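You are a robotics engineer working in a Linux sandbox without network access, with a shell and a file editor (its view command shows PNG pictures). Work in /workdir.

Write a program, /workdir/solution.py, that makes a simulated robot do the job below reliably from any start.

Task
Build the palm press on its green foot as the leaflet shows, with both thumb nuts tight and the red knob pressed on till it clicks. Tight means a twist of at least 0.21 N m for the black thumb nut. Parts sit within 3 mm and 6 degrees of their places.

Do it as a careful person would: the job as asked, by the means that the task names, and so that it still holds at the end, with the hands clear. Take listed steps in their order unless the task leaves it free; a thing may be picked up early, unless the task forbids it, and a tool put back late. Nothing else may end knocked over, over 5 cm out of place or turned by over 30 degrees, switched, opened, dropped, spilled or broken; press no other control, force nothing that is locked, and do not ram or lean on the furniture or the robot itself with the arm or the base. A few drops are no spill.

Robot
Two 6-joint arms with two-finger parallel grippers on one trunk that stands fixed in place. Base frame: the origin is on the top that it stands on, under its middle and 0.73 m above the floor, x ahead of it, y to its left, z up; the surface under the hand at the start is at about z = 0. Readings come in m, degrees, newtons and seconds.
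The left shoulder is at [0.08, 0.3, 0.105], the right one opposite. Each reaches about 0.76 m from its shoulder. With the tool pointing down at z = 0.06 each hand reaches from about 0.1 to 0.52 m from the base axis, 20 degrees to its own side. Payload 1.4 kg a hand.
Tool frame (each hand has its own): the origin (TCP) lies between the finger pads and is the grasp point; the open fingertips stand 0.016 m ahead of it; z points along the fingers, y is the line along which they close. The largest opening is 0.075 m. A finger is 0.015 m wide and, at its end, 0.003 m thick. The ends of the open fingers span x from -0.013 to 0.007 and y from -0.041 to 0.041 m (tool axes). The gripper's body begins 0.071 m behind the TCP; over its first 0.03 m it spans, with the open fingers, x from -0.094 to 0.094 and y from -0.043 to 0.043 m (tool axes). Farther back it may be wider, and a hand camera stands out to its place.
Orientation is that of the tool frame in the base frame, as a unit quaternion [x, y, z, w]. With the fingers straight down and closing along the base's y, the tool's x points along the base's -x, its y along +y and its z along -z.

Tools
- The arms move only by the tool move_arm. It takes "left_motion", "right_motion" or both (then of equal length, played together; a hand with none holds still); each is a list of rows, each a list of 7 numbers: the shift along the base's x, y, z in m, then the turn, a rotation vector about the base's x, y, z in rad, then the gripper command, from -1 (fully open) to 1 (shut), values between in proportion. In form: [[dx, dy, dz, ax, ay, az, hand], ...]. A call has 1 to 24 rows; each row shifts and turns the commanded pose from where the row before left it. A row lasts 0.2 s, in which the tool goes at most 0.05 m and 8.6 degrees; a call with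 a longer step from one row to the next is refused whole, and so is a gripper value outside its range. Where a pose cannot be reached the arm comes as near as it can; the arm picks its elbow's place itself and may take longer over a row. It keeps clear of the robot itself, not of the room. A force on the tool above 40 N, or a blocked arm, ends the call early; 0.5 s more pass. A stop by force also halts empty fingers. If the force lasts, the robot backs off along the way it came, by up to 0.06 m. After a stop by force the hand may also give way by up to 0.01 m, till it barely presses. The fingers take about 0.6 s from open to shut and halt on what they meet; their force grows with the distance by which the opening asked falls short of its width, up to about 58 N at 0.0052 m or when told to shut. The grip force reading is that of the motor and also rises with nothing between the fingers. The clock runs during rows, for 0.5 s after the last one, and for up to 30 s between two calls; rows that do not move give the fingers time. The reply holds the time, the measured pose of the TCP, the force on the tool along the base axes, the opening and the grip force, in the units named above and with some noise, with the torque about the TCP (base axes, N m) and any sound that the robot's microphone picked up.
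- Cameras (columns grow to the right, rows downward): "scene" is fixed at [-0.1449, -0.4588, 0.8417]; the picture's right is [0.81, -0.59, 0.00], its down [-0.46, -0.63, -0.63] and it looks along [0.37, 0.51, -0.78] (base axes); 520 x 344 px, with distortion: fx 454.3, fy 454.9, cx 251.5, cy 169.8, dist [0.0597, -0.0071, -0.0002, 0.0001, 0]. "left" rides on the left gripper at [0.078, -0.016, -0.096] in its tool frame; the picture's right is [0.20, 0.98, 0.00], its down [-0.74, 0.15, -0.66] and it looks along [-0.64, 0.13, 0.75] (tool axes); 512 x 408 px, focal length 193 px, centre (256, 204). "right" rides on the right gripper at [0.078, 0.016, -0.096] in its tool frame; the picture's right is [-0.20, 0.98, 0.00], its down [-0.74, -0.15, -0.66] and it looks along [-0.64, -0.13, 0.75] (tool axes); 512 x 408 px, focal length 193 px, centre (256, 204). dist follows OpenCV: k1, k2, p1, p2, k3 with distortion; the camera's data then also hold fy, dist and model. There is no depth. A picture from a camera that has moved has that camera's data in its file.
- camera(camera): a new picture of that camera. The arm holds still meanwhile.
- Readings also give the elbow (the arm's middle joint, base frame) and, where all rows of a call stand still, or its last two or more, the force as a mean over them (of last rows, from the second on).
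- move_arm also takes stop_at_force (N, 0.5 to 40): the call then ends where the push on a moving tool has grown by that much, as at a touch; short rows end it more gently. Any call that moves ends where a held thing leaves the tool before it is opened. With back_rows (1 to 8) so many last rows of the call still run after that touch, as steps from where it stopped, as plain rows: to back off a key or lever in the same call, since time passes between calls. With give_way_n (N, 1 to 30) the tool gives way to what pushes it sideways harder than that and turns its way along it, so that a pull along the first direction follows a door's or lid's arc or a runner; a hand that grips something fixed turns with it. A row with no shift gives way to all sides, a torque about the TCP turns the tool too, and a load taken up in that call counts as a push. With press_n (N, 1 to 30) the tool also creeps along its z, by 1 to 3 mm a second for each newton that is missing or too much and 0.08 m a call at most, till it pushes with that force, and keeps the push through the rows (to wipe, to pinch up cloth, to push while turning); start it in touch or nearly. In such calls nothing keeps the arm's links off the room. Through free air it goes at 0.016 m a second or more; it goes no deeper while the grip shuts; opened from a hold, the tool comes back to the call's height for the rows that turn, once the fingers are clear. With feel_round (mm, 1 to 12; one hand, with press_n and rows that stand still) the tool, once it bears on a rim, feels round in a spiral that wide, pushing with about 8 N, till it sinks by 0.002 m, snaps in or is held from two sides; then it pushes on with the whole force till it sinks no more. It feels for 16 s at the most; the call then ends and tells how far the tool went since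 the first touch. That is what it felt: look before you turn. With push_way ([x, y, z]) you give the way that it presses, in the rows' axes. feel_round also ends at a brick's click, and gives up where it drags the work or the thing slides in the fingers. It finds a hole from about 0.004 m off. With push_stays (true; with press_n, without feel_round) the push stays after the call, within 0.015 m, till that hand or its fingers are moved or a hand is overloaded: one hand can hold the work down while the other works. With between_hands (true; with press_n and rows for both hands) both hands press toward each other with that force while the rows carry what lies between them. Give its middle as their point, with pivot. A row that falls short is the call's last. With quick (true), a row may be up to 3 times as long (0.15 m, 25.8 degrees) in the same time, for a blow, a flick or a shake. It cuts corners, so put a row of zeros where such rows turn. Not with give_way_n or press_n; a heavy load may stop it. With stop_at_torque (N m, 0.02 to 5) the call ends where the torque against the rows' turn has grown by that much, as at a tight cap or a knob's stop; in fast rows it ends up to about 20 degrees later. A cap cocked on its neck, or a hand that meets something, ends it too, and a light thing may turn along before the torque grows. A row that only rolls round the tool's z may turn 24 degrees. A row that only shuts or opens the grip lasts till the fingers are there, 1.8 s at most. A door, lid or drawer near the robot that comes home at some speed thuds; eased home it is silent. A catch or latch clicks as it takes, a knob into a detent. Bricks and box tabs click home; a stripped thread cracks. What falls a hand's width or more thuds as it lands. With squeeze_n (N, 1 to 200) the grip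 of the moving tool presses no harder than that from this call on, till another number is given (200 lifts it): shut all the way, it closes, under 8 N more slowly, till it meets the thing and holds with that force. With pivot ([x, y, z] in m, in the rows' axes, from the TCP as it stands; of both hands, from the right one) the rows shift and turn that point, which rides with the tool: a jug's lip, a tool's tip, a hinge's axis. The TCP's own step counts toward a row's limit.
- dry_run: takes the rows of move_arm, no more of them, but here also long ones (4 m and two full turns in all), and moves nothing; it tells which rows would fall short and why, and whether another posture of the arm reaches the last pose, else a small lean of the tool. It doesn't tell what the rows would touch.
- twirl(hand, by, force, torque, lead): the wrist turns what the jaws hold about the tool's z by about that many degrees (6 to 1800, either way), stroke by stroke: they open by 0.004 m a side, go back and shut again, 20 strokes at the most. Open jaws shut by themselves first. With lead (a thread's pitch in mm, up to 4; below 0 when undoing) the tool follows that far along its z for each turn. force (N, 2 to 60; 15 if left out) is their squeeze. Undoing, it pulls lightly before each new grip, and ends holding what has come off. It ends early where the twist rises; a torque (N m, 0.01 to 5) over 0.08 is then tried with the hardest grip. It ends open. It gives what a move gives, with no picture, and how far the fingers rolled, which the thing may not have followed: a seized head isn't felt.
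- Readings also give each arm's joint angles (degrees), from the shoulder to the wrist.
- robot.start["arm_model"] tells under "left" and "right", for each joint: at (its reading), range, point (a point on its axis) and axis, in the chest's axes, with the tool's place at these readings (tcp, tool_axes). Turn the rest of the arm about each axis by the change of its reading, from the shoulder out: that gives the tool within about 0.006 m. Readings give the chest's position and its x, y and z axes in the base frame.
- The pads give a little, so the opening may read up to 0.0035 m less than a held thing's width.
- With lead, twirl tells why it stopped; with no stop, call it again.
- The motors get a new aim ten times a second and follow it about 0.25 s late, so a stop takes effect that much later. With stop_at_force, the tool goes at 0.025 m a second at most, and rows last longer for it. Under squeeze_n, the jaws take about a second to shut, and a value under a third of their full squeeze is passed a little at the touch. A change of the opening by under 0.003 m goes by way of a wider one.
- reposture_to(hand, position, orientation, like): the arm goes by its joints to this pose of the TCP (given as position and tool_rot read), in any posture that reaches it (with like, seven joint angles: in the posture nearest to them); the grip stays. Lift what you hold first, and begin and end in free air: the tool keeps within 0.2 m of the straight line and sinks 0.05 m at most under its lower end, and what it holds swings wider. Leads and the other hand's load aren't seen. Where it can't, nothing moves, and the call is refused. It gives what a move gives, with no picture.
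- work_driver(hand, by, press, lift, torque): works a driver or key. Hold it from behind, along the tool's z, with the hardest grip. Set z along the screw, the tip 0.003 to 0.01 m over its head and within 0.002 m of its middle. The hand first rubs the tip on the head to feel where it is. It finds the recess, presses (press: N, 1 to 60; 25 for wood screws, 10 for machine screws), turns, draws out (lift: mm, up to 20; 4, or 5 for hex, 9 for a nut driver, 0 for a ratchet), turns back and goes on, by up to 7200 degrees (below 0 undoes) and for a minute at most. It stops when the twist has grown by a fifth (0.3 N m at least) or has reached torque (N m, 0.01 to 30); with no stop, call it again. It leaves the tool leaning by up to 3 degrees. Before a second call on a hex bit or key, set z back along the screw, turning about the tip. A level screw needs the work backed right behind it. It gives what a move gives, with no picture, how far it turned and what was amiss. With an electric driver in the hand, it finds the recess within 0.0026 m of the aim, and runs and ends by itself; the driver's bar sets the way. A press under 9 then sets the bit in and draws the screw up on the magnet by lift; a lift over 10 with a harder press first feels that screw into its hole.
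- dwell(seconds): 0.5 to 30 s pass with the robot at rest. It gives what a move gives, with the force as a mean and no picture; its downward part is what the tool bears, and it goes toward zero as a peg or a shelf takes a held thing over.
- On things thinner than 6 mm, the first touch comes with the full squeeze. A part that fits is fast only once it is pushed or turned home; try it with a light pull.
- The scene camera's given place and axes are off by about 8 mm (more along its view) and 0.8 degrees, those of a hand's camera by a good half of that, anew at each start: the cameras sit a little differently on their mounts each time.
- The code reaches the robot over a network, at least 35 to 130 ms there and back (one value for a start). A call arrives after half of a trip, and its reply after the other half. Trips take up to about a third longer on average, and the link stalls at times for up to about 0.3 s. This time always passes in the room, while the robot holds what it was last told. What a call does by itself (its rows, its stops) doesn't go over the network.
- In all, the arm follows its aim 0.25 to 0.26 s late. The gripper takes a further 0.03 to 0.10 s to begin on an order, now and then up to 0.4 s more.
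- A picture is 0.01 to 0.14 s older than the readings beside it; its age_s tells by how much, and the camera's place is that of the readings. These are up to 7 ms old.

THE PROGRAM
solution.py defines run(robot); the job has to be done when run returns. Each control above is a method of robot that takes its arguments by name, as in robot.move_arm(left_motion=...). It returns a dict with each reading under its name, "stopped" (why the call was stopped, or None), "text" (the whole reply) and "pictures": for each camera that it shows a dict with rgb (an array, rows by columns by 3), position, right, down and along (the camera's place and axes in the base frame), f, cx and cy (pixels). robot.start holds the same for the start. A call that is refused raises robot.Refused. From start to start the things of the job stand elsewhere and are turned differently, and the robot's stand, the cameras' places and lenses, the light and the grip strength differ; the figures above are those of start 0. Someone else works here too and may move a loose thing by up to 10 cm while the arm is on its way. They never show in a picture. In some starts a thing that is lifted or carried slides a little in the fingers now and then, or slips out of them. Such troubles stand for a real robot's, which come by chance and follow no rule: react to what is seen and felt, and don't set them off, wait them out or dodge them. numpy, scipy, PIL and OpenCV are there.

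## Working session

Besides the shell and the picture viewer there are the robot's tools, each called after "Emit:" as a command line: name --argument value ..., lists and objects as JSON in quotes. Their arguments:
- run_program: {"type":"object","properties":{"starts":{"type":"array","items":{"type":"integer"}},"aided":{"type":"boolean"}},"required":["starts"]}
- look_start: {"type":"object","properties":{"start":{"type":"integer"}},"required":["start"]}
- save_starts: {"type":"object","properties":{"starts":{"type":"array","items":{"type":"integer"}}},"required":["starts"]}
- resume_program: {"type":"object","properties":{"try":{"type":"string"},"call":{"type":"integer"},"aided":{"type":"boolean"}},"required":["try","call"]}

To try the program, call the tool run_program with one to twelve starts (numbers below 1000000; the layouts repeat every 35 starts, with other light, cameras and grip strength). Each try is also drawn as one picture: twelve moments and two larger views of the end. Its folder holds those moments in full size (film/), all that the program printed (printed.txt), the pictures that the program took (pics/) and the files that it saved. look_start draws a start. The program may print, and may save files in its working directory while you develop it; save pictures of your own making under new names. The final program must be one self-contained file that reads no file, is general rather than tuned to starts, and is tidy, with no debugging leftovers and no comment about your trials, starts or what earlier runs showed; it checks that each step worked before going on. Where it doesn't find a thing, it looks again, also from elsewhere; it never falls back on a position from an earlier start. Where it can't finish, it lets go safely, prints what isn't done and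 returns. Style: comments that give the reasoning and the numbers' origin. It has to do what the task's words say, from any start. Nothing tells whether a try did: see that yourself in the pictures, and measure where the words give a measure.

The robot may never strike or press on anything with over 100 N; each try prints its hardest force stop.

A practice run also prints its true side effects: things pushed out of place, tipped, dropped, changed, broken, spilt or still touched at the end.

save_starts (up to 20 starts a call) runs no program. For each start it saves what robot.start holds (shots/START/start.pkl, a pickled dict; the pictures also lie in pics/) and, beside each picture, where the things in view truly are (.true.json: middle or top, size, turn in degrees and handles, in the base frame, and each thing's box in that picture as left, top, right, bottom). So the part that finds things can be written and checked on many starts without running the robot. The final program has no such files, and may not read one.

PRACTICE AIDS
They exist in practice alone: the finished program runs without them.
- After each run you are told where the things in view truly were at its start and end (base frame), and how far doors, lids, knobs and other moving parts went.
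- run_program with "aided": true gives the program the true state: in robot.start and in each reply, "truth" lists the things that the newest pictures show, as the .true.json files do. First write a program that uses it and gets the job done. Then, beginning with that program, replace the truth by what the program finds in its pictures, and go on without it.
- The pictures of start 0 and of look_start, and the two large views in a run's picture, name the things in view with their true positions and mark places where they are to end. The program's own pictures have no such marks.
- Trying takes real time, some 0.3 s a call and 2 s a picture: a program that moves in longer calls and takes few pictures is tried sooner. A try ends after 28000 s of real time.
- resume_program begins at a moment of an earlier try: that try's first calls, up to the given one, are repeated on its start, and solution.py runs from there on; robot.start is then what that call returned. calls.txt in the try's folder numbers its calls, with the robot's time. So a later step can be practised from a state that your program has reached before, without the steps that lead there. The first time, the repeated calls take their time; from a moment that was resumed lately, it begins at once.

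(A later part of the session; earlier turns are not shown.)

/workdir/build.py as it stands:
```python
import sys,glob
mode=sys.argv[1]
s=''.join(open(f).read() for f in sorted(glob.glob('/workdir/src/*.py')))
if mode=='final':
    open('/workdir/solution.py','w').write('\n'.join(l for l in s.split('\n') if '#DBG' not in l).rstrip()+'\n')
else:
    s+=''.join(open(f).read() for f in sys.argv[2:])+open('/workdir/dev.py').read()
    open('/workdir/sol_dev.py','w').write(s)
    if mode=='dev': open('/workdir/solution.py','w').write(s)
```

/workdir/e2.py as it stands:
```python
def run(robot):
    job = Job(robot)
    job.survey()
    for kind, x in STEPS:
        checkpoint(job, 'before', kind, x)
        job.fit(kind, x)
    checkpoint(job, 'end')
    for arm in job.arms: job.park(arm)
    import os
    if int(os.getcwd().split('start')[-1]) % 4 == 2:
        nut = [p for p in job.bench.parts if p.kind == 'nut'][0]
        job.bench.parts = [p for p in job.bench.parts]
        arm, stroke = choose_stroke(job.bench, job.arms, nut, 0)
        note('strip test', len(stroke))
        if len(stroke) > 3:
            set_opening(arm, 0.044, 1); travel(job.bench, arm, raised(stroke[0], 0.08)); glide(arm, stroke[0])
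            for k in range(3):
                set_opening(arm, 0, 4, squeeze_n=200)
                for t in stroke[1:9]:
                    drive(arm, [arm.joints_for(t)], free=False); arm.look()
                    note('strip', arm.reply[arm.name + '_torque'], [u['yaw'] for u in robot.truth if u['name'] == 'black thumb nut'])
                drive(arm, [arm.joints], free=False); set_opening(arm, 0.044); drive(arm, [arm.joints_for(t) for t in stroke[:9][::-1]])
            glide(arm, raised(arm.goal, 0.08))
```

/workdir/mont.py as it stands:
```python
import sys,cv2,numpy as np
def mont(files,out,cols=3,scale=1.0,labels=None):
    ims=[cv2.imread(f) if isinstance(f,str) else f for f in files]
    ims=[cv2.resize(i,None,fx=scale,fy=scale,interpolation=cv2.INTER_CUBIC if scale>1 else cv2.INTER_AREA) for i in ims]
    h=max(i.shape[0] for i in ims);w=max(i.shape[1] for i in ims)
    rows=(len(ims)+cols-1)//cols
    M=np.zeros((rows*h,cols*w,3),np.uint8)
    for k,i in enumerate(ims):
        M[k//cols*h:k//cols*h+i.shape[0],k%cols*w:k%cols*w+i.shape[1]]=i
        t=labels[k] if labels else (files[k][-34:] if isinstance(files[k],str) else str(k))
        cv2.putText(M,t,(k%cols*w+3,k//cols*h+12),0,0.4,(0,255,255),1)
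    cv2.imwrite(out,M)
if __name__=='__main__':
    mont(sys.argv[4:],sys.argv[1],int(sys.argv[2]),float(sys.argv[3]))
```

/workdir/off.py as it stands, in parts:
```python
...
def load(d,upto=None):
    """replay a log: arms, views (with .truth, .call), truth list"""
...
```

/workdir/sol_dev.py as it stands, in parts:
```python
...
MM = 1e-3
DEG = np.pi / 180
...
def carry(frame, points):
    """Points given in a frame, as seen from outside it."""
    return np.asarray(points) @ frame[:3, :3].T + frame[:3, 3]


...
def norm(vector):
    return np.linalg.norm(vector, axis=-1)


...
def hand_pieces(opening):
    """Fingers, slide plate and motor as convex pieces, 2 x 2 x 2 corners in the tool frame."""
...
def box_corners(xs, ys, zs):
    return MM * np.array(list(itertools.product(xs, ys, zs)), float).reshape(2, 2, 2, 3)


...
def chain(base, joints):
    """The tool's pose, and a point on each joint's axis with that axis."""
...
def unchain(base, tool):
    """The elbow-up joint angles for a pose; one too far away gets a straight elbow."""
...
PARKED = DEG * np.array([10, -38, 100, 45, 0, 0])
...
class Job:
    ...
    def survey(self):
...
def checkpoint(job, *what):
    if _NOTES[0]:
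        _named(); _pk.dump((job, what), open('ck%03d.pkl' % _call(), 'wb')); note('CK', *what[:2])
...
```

```bash
cd /workdir && export OMP_NUM_THREADS=1 && cat > lay3.py <<'E'
import json,numpy as np,collections
K={'brass nest die':'die','spacer sleeve':'slv','green press bridge':'bri','return spring':'spr','steel ram':'ram','black thumb nut':'nut','red palm knob':'kno','ram holder':'HOLD'}
for s in range(35):
    th={}
    for c in ['scene','left','right']:
        for t in json.load(open(f'shots/{s}/pics/000_{c}.true.json'))['things']:
            th[(t['name'],tuple(t.get('centre',[])))]=t
    l=sorted((K[t['name']],t['centre'],t.get('tilt'),t.get('yaw')) for t in th.values() if t['name'] in K)
    print(s,len(l),' '.join('%s(%d,%d%s)'%(k,c[0]*1000,c[1]*1000,',y%d'%y if k=='bri' else '') for k,c,t,y in l))
E
python3 lay3.py
```

```text
0 10 HOLD(380,-255) bri(394,-103,y0) die(156,156) kno(247,-309) nut(175,-104) nut(371,51) ram(297,-194) slv(249,192) slv(441,-5) spr(222,-8)
1 10 HOLD(330,-105) bri(184,-149,y-107) die(366,85) kno(208,-5) nut(332,145) nut(378,241) ram(316,-26) slv(124,106) slv(144,42) spr(263,4)
2 9 bri(254,-248,y114) die(446,204) kno(244,-33) nut(231,364) nut(354,-22) ram(451,93) slv(216,94) slv(394,349) spr(378,112)
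3 9 HOLD(380,-155) bri(248,-224,y176) die(167,-69) kno(431,42) nut(253,-92) nut(315,-101) ram(368,137) slv(386,-42) slv(456,336)
4 10 HOLD(380,-205) bri(167,-37,y150) die(331,111) kno(252,-192) nut(101,130) nut(481,263) ram(309,-211) slv(137,55) slv(338,-38) spr(416,-16)
5 8 HOLD(330,-155) bri(235,-317,y109) die(137,132) kno(248,-150) nut(166,58) ram(88,-23) slv(333,16) spr(264,-78)
6 10 HOLD(380,-205) bri(264,-184,y165) die(424,183) kno(260,-280) nut(230,217) nut(355,199) ram(349,135) slv(217,-31) slv(427,49) spr(167,79)
7 10 HOLD(380,-255) bri(372,-359,y178) die(284,-155) kno(136,-186) nut(178,-25) nut(388,170) ram(382,-124) slv(210,139) slv(301,87) spr(370,-70)
8 9 bri(118,91,y-113) die(373,118) kno(336,-179) nut(275,322) nut(401,265) ram(394,-22) slv(205,373) slv(268,157) spr(274,-205)
9 10 HOLD(330,-155) bri(69,146,y-88) die(209,186) kno(127,17) nut(200,283) nut(248,-96) ram(307,110) slv(255,271) slv(304,156) spr(165,-119)
10 9 HOLD(380,-155) bri(228,223,y-10) die(273,-46) kno(344,-259) nut(182,-20) nut(260,-139) ram(389,66) slv(186,145) slv(241,299)
11 10 HOLD(330,-155) bri(235,-101,y65) die(147,180) kno(108,-170) nut(328,111) nut(371,217) ram(110,48) slv(284,273) slv(291,165) spr(107,-35)
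12 10 HOLD(380,-255) bri(174,-310,y118) die(403,65) kno(363,-33) nut(257,111) nut(331,-176) ram(162,-64) slv(279,180) slv(363,-129) spr(425,-313)
13 9 bri(195,-77,y39) die(239,297) kno(386,-228) nut(112,187) nut(137,117) ram(338,74) slv(205,169) slv(236,230) spr(340,128)
14 9 bri(143,-100,y-14) die(373,295) kno(203,16) nut(290,-65) nut(400,110) ram(321,197) slv(140,165) slv(265,-143) spr(401,-90)
15 10 HOLD(380,-155) bri(156,-31,y-50) die(349,226) kno(332,-65) nut(223,283) nut(270,179) ram(225,-168) slv(264,-36) slv(396,-6) spr(297,-163)
16 9 HOLD(330,-205) bri(295,-294,y26) die(320,162) kno(24,-103) nut(84,5) nut(165,165) ram(204,-142) slv(170,-56) slv(327,268)
17 10 HOLD(380,-355) bri(400,-461,y21) die(151,110) kno(410,-124) nut(172,-266) nut(363,18) ram(366,-266) slv(104,-21) slv(434,37) spr(151,-196)
18 9 HOLD(380,-155) bri(132,-45,y61) die(352,113) kno(286,-54) nut(116,189) nut(352,-61) ram(213,174) slv(221,95) spr(261,-251)
19 10 HOLD(330,-105) bri(212,-155,y84) die(303,176) kno(107,-41) nut(116,180) nut(136,103) ram(304,-43) slv(227,229) slv(287,243) spr(240,-20)
20 9 bri(166,-107,y-150) die(411,130) kno(244,-276) nut(213,2) nut(364,222) ram(424,-43) slv(143,34) slv(365,23) spr(192,202)
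21 10 HOLD(380,-255) bri(110,-131,y139) die(250,134) kno(292,-223) nut(340,-20) nut(367,-168) ram(417,-319) slv(339,97) slv(410,93) spr(337,-70)
22 9 bri(338,251,y-84) die(276,213) kno(268,-106) nut(317,10) nut(444,330) ram(332,140) slv(203,21) slv(441,198) spr(198,67)
23 8 HOLD(330,-505) bri(159,-441,y145) die(358,-358) nut(72,-143) nut(363,-177) ram(292,-447) slv(203,-162) slv(308,-308)
24 10 HOLD(380,-155) bri(183,31,y-79) die(186,-113) kno(219,-207) nut(222,177) nut(312,242) ram(310,-197) slv(377,296) slv(427,121) spr(262,227)
25 9 bri(160,20,y-14) die(489,376) kno(292,-193) nut(147,355) nut(355,382) ram(159,170) slv(127,219) slv(295,336) spr(410,282)
26 10 HOLD(380,-155) bri(152,54,y-13) die(214,207) kno(291,-79) nut(324,232) nut(372,145) ram(395,18) slv(241,318) slv(402,241) spr(114,-148)
27 7 HOLD(380,-55) bri(86,-29,y-97) die(305,5) kno(429,123) nut(307,267) slv(218,247) slv(336,166)
28 8 HOLD(380,-255) bri(345,-158,y-10) die(275,207) kno(209,37) nut(369,98) ram(101,-151) slv(194,102) slv(337,-9)
29 10 HOLD(330,-205) bri(253,-131,y3) die(207,129) kno(256,-201) nut(140,155) nut(291,22) ram(166,-56) slv(96,13) slv(373,30) spr(319,-29)
30 8 bri(305,46,y-175) die(430,54) nut(375,278) nut(460,323) ram(434,158) slv(267,387) slv(354,172) spr(352,-115)
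31 9 bri(177,-15,y142) die(403,97) kno(195,-132) nut(167,260) nut(177,149) ram(339,14) slv(351,300) slv(421,171) spr(405,-134)
32 9 bri(115,30,y-86) die(418,55) kno(250,-338) nut(220,-17) nut(280,164) ram(356,-125) slv(157,224) slv(409,-68) spr(162,-124)
33 9 HOLD(380,-255) bri(145,-144,y-177) die(234,64) kno(214,-349) nut(214,195) nut(338,86) ram(334,-167) slv(236,-211) slv(364,-25)
34 10 HOLD(380,-155) bri(341,-56,y-143) die(360,195) kno(272,-198) nut(150,212) nut(155,-86) ram(393,-228) slv(302,253) slv(371,95) spr(223,94)
```

```bash
cd /workdir && export OMP_NUM_THREADS=1 && cat > t10.py <<'E'
from off import *
import collections
free,edge=pickle.load(open('tmp/dry.pkl','rb'))
def surf(corners,sp=5*MM):
    for axis in range(3):
        a,b=np.moveaxis(corners,axis,0); n=int(norm(b-a).max()/sp)+2; corners=np.linspace(a,b,n,axis=axis)
    o=np.ones(corners.shape[:3],bool); o[1:-1,1:-1,1:-1]=False; return corners[o]
P=hand_pieces(0.044)
G={'tip':np.vstack([surf(P[i]) for i in (0,1,5,6)]),'root':np.vstack([surf(P[i]) for i in (2,3,4,7,8,9)]),'plate':surf(P[10]),'motor':surf(P[11]),'cam':surf(box_corners((70, 102), (-38, 6), (-127, -90)))}
F=np.array(free)
for nm,c in (('mast',(0,0)),('own',(.06,.3)),('other',(.06,-.3))):
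  print(nm)
  for g,pts in G.items():
    Q=(F[:,None,:3,:3]@pts[None,:,:,None])[...,0]+F[:,None,:3,3]; Q=Q.reshape(-1,3); r=norm(Q[:,:2]-c); k=r<.2; Q=Q[k]; r=r[k]
    print('  %6s'%g,' '.join('%4s'%(round(r[m].min()/MM) if m.any() else '-') for z in range(0,330,15) for m in [(Q[:,2]>=z*MM)&(Q[:,2]<(z+15)*MM)]))
print(collections.Counter(e[1] for e in edge))
base=np.array([.06,.3,.105])
for T,why,L in edge[:60]:
    best=min((norm(q[:2]-c),g,nm,q) for g,pts in G.items() for nm,c in (('mast',(0,0)),('own',(.06,.3)),('other',(.06,-.3))) for Q in [carry(T,pts)] for q in [Q[norm(Q[:,:2]-c).argmin()]])
    print(why[-12:],(T[:3,3]/MM).round(),(unchain(base,T)/DEG).round(),round(best[0]/MM),best[1],best[2],(best[3]/MM).round())
E
python3 build.py x e2.py && python3 t10.py
```

```text
mast
     tip   57   56   54   36   36   36   34   33   34   33   34   33   34   33   34    -    -    -    -    -    -    -
    root    -    -   54   42   37   30   19   14   12   12   10   11   10   11   10   11   10   11   22   39    -    -
   plate    -    -    -    -   37   30   24   20   17   14   14   14   14   14   14   13   14   15   16   31    -    -
   motor    -    -    -    -    -   71   51   42   37   29   24   22   17   13   12   13   12   13   12   13   12   13
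     cam   59   51   36   31   23   20   13   11   11   11   11   11   11   11   12   12   13   13   16   20   25   28
own
     tip   69   70   69   70   69   66   65   59   50   49   51   56   75   86  110    -    -    -    -    -    -    -
    root    -    -   78   70   62   63   62   58   47   38   33   29   32   38   56   57   76  100  120  160    -    -
   plate    -    -    -    -   64   55   58   55   51   35   28   27   26   27   31   51   52   73   95  113    -    -
   motor    -    -    -    -    -   99   74   65   57   51   47   45   36   31   30   26   22   22   21   20   22   26
     cam   76   59   58   58   55   54   52   42   34   27   25   26   23   24   23   24   25   26   31   53    -    -
other
     tip   88   87   80   73   65   57   53   53   53   48   50   48   48   50   50    -    -    -    -    -    -    -
    root    -    -   82   66   64   64   56   51   44   42   33   27   31   27   28   27   30   30   32   68    -    -
   plate    -    -    -    -   86   65   65   68   56   50   45   40   35   36   35   29   31   39   39   40    -    -
   motor    -    -    -    -    -  114   87   86   84   76   73   70   60   60   59   60   56   60   60   62   66   77
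     cam    -  116   80   59   59   59   50   41   30   31   31   56   56   56   57   88  126  129  157  170    -    -
Counter({"the arm would meet the robot's body": 1013, 'the arm would meet the other arm': 54})
robot's body [  2. 405.  60.] [ 94. -33. 143.  76.  32. 102.] 68 root own [ 43. 366. 125.]
robot's body [  12. -151.   20.] [-95.  44.  67.  67.  11.  79.] 84 root other [  73. -217.  107.]
robot's body [ 115. -210.   70.] [-87.  28.  89.  22.  16.  18.] 50 root other [  88. -259.  171.]
robot's body [15. 79. 50.] [-98.  -8. 128.  61.  11.  97.] 33 root mast [ -0.  33. 120.]
robot's body [129. 174.  20.] [-76. -19. 145.  65.  26. 113.] 64 cam mast [29. 56. 85.]
robot's body [191. 186.  60.] [-41. -24. 137.  54.  -2.  -8.] 44 cam own [ 87. 266. 161.]
robot's body [ 97. 190.  80.] [-106.  -37.  142.   77.    8.  -78.] 61 root own [ 57. 239. 145.]
robot's body [151. 350.  80.] [ 28. -42. 140.  73. -11. -50.] 50 cam own [ 54. 350. 151.]
robot's body [ 93. 159.  40.] [-54. -41. 152.  56. -33. -68.] 71 cam own [124. 271.  73.]
robot's body [57. 58. 50.] [-95. -31. 150.  23.   9.  11.] 21 root mast [ 18.  12. 148.]
robot's body [202. 279.  20.] [-23. -50. 159.  46.  22.  40.] 52 motor own [105. 273. 192.]
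robot's body [  22. -173.   50.] [-87.  49.  54.  77. -37. -90.] 82 root other [  57. -218.  115.]
robot's body [240. 320.  50.] [  8. -27. 142.  48.  -7. -22.] 43 cam own [ 98. 321. 138.]
robot's body [188. 419. 110.] [ 59. -47. 141.  54. -25. -34.] 36 cam own [ 50. 335. 139.]
robot's body [ 65. 139.  30.] [-64. -43. 157.  46. -36. -58.] 64 cam own [111. 260.  67.]
robot's body [  47. -192.   70.] [-86.  33.  78.  42. -26. -41.] 46 root other [  52. -255.  167.]
robot's body [ 25. 391. 100.] [106. -41. 136.  80. -10. -60.] 46 root own [ 45. 344. 168.]
robot's body [ 128. -191.   40.] [-90.  44.  67.  56.  38.  69.] 77 root other [  81. -225.  103.]
robot's body [106.  -1.  60.] [-87.  13. 105.  61.  -1. -58.] 14 root mast [ 10. -10. 134.]
robot's body [  80. -163.   60.] [-90.  44.  57.  76.  21.  82.] 91 root other [  70. -209.  135.]
robot's body [  69. -148.   20.] [-90.  34.  85.  44.   9.  27.] 24 cam mast [  8. -22. 104.]
robot's body [  69. -153.   40.] [-87.  46.  58.  69.   4.  30.] 51 cam mast [ 11. -50. 152.]
robot's body [243. 195.  70.] [-27. -34. 143.  39.  -7. -12.] 54 cam own [102. 266. 125.]
robot's body [129. 223.  80.] [-54. -47. 142.  72.  15.  48.] 49 plate own [ 97. 269. 161.]
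robot's body [128. 131. 110.] [-69. -47. 140.  50.   1.   1.] 25 cam own [ 72. 278. 152.]
robot's body [186. 308.  50.] [ 10. -42. 148.  60. -15. -47.] 48 cam own [ 87. 340. 110.]
he other arm [  91. -220.  120.] [-94.  48.  41.  71.  36.  59.] 38 root other [  80. -267.  224.]
robot's body [83. 48. 20.] [-86.  -1. 129.  46. -12. -63.] 21 plate mast [ 19.  10. 110.]
he other arm [ 118. -249.  120.] [-79.  46.  47.  55. -23. -31.] 33 root other [  76. -271.  218.]
robot's body [211. 259.  70.] [-17. -24. 135.  61.  -2. -14.] 31 cam own [ 89. 288. 181.]
robot's body [ 85. 191.  70.] [-89. -28. 138.  70.   0. -33.] 41 cam own [ 95. 279. 197.]
robot's body [ 13. 207.  80.] [-109.  -47.  142.   72.  -17.  -53.] 45 cam own [ 95. 272. 139.]
robot's body [34. 69. 60.] [-97. -10. 127.  54.  14.  59.] 29 root mast [ 16.  24. 137.]
robot's body [ 57. -58.  40.] [-85.   6. 122.  25. -21. -35.] 33 root mast [ 28. -18. 115.]
robot's body [223. 383.  80.] [ 28. -31. 137.  53.  -4. -10.] 39 cam own [ 96. 313. 161.]
robot's body [ 94. 224. 110.] [-78. -52. 136.  82.  17.  50.] 25 motor own [ 53. 276. 296.]
robot's body [ 44. 110. 130.] [-106.  -10.  113.   79.    2.  -46.] 28 root mast [-12.  26. 197.]
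robot's body [185. 313.  70.] [ 38. -47. 147.  70. -37. -75.] 55 plate own [112. 318. 135.]
robot's body [222. 351. 120.] [ 35. -49. 139.  57. -27. -36.] 35 cam own [ 65. 335. 155.]
robot's body [201. 345.  30.] [ 16.  -6. 134.  59.   0.  -3.] 58 cam own [117. 311. 133.]
robot's body [ 58. 156.  40.] [-99. -13. 136.  60.   1. -21.] 43 cam own [ 72. 258. 137.]
he other arm [ 143. -245.   60.] [-84.  37.  77.  25.  12.  13.] 51 root other [ 107. -279.  171.]
robot's body [82. 49. 30.] [-86.  17. 109.  62.   1.  -5.] 34 root mast [34. -2. 94.]
robot's body [90. -9. 50.] [-88.  12. 108.  56.  -6. -53.] 17 root mast [ 12. -11. 130.]
robot's body [173. 278.  50.] [ 21. -30. 146.  68.  -8.  63.] 68 root own [127. 292. 120.]
robot's body [203. 246.  30.] [-42. -47. 157.  47.  31.  50.] 61 motor own [ 92. 248. 194.]
robot's body [ 62. 419.  70.] [ 68. -51. 147.  67.  27.  56.] 45 motor own [ 94. 330. 244.]
robot's body [  50. -164.   70.] [-91.  47.  50.  82. -17. -86.] 89 root other [  55. -211.  143.]
robot's body [ 47. 180.  70.] [-126.  -28.  140.   72.    8.  -58.] 74 root own [ 45. 228. 141.]
robot's body [  6. 115. 140.] [-100.   -6.  108.   81.   -1.   23.] 13 plate mast [ -1.  13. 224.]
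robot's body [  55. -153.   40.] [-89.  45.  61.  67.   5.  34.] 52 cam mast [-10. -51. 149.]
robot's body [107. 416.  70.] [ 37. -30. 141.  72.   8. -69.] 77 root own [ 99. 366. 139.]
robot's body [  75. -162.   60.] [-87.  47.  52.  73.   4.  27.] 47 root other [  77. -257.  126.]
robot's body [ 223. -166.   40.] [-80.  53.  50.  76.  43.  88.] 73 cam other [  69. -228.   63.]
robot's body [ 66. 189.  90.] [-54. -43. 141.  81. -35. -88.] 47 root own [ 74. 255. 145.]
robot's body [187. 287.  60.] [-41. -48. 150.  68.  40.  74.] 54 plate own [111. 284. 123.]
robot's body [249. 343.  60.] [ 14. -26. 140.  47.  -3.  -9.] 52 cam own [112. 305. 143.]
robot's body [77.  1. 50.] [-87.   5. 116.  46.   6.  23.] 25 root mast [ 25.   1. 117.]
robot's body [ 74. 162.  60.] [-82. -37. 144.  59. -11. -36.] 41 cam own [ 96. 280. 157.]
robot's body [ 17. 201.  90.] [-84. -43. 140.  82. -33. -88.] 47 root own [ 54. 253. 146.]
```

```bash
cd /workdir && export OMP_NUM_THREADS=1 && cat > t11.py <<'E'
from off import *
free,edge=pickle.load(open('tmp/dry.pkl','rb'))
def surf(corners,sp=8*MM):
    for axis in range(3):
        a,b=np.moveaxis(corners,axis,0); n=int(norm(b-a).max()/sp)+2; corners=np.linspace(a,b,n,axis=axis)
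    o=np.ones(corners.shape[:3],bool); o[1:-1,1:-1,1:-1]=False; return corners[o]
H=np.vstack([surf(p) for p in hand_pieces(0.044)+[box_corners((70, 102), (-38, 6), (-127, -90)),box_corners((-15, 70), (-22, 22), (-122, -105))]])
base=np.array([.06,.3,.105])
def seg(P,a,b):
    t=np.clip((P-a)@(b-a)/((b-a)@(b-a)),0,1); return norm(P-a-t[:,None]*(b-a))
opts=chain(base*(1,-1,1),PARKED*(-1,1,1,1,-1,-1))[1]
def feats(T):
    P=carry(T,H); q=unchain(base,T); pts=chain(base,q)[1]
    def cyl(P,c,h): return np.hypot(norm(P[:,:2]-c),np.maximum(P[:,2]-h,0)).min()
    fore=np.linspace(pts[2],pts[3],20); wr=np.linspace(pts[3],pts[4],6); up=np.linspace(pts[1],pts[2],20)
    return [cyl(P,(0,0),1),cyl(P,(0,0),.03),cyl(P,(.06,.3),.11),cyl(P,(.06,.3),.02),cyl(P,(.06,-.3),.11),cyl(P,(.06,-.3),.02),
      seg(P,pts[1],pts[2]).min(),seg(P,opts[1],opts[2]).min(),cyl(fore,(0,0),1),cyl(wr,(0,0),1),cyl(up,(0,0),1),
      seg(np.vstack([P,wr]),opts[2],opts[3]).min(),seg(wr,pts[1],pts[2]).min()]
names='mast mastlow own ownlow oth othlow ownup othup fore wrist up othfore wrup'.split()
B=np.array([feats(e[0]) for e in edge])/MM; L=np.array([feats(e[2]) for e in edge])/MM; F=np.array([feats(t) for t in free])/MM
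pickle.dump((B,L,F),open('tmp/keep.pkl','wb'))
print(len(B),len(F))
for i,n in enumerate(names): print(n,np.percentile(F[:,i],[0,.3,1,3,10]).round())
for w in (1,3,10):
  th=np.percentile(F,.3,axis=0)
  def cost(th): return w*(~(B<th).any(1)).mean()+(F<th).any(1).mean()
  for it in range(4):
    for i in range(len(th)):
        c=[(cost(np.r_[th[:i],v,th[i+1:]]),v) for v in range(0,140,2)]; th[i]=min(c)[1]
  print(w,dict(zip(names,th)),'missed',(~(B<th).any(1)).mean(),'lost',(F<th).any(1).mean())
E
python3 t11.py
```

```text
1067 12276
mast [10. 13. 17. 23. 36.]
mastlow [36. 53. 57. 66. 84.]
own [40. 46. 53. 60. 74.]
ownlow [ 59.  76.  86.  95. 111.]
oth [ 34.  59.  69.  84. 127.]
othlow [ 68.  92. 102. 118. 157.]
ownup [21. 32. 36. 44. 56.]
othup [ 29.  45.  54.  73. 116.]
fore [ 3.  8. 23. 46. 78.]
wrist [ 50.  62.  72.  83. 104.]
up [ 89. 105. 114. 126. 158.]
othfore [ 78. 111. 130. 149. 188.]
wrup [ 96. 126. 136. 150. 172.]
1 {'mast': np.float64(28.0), 'mastlow': np.float64(56.0), 'own': np.float64(58.0), 'ownlow': np.float64(110.0), 'oth': np.float64(58.0), 'othlow': np.float64(118.0), 'ownup': np.float64(38.0), 'othup': np.float64(38.0), 'fore': np.float64(0.0), 'wrist': np.float64(62.0), 'up': np.float64(0.0), 'othfore': np.float64(0.0), 'wrup': np.float64(0.0)} missed 0.05998125585754452 lost 0.19762137504072988
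3 {'mast': np.float64(24.0), 'mastlow': np.float64(58.0), 'own': np.float64(66.0), 'ownlow': np.float64(118.0), 'oth': np.float64(90.0), 'othlow': np.float64(110.0), 'ownup': np.float64(0.0), 'othup': np.float64(0.0), 'fore': np.float64(0.0), 'wrist': np.float64(106.0), 'up': np.float64(132.0), 'othfore': np.float64(122.0), 'wrup': np.float64(0.0)} missed 0.010309278350515464 lost 0.3448191593352884
10 {'mast': np.float64(24.0), 'mastlow': np.float64(70.0), 'own': np.float64(70.0), 'ownlow': np.float64(120.0), 'oth': np.float64(112.0), 'othlow': np.float64(0.0), 'ownup': np.float64(0.0), 'othup': np.float64(0.0), 'fore': np.float64(22.0), 'wrist': np.float64(106.0), 'up': np.float64(0.0), 'othfore': np.float64(0.0), 'wrup': np.float64(0.0)} missed 0.0028116213683223993 lost 0.38025415444770283
```

```bash
cd /workdir && export OMP_NUM_THREADS=1 && cat > e7.py <<'E'
def run(robot):
    job = Job(robot)
    job.survey()
    checkpoint(job, 'surveyed')
    print([p.kind for p in job.bench.parts if p.frame is None])
E
python3 build.py dev e7.py; cat t2.py
```

```text
from off import *
for d in sys.argv[1:]:
    arms,views,truth=load(d); N=[]
    sol_dev.note=lambda *a:N.append(a)
    for a in arms: measure_bench_colour(a,[v for v in views[:18] if v.arm is a])
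    t0=time.time()
    foot=spot_foot(views[:18]); r=calibrate(arms,views,foot)
    h=[t for t in truth if t['name']=='ram holder'][0]['centre']
    print(d[-7:],r,['%d/%d'%((n[2][1:]<25).sum(),len(n[2])-1) for n in N if n[0]=='errors'][2:],'prior %.0f %.0f'%(N[-2][-1],N[-1][-1]),((foot.place-h)[:2]-(-.1,.215))/MM,'%.1f'%(turn_of(foot.frame)[2]/DEG),'%.0fs'%(time.time()-t0))
    pickle.dump((arms,views,foot,truth),open('tmp/S%s.pkl'%d.split('start')[1],'wb'))
```

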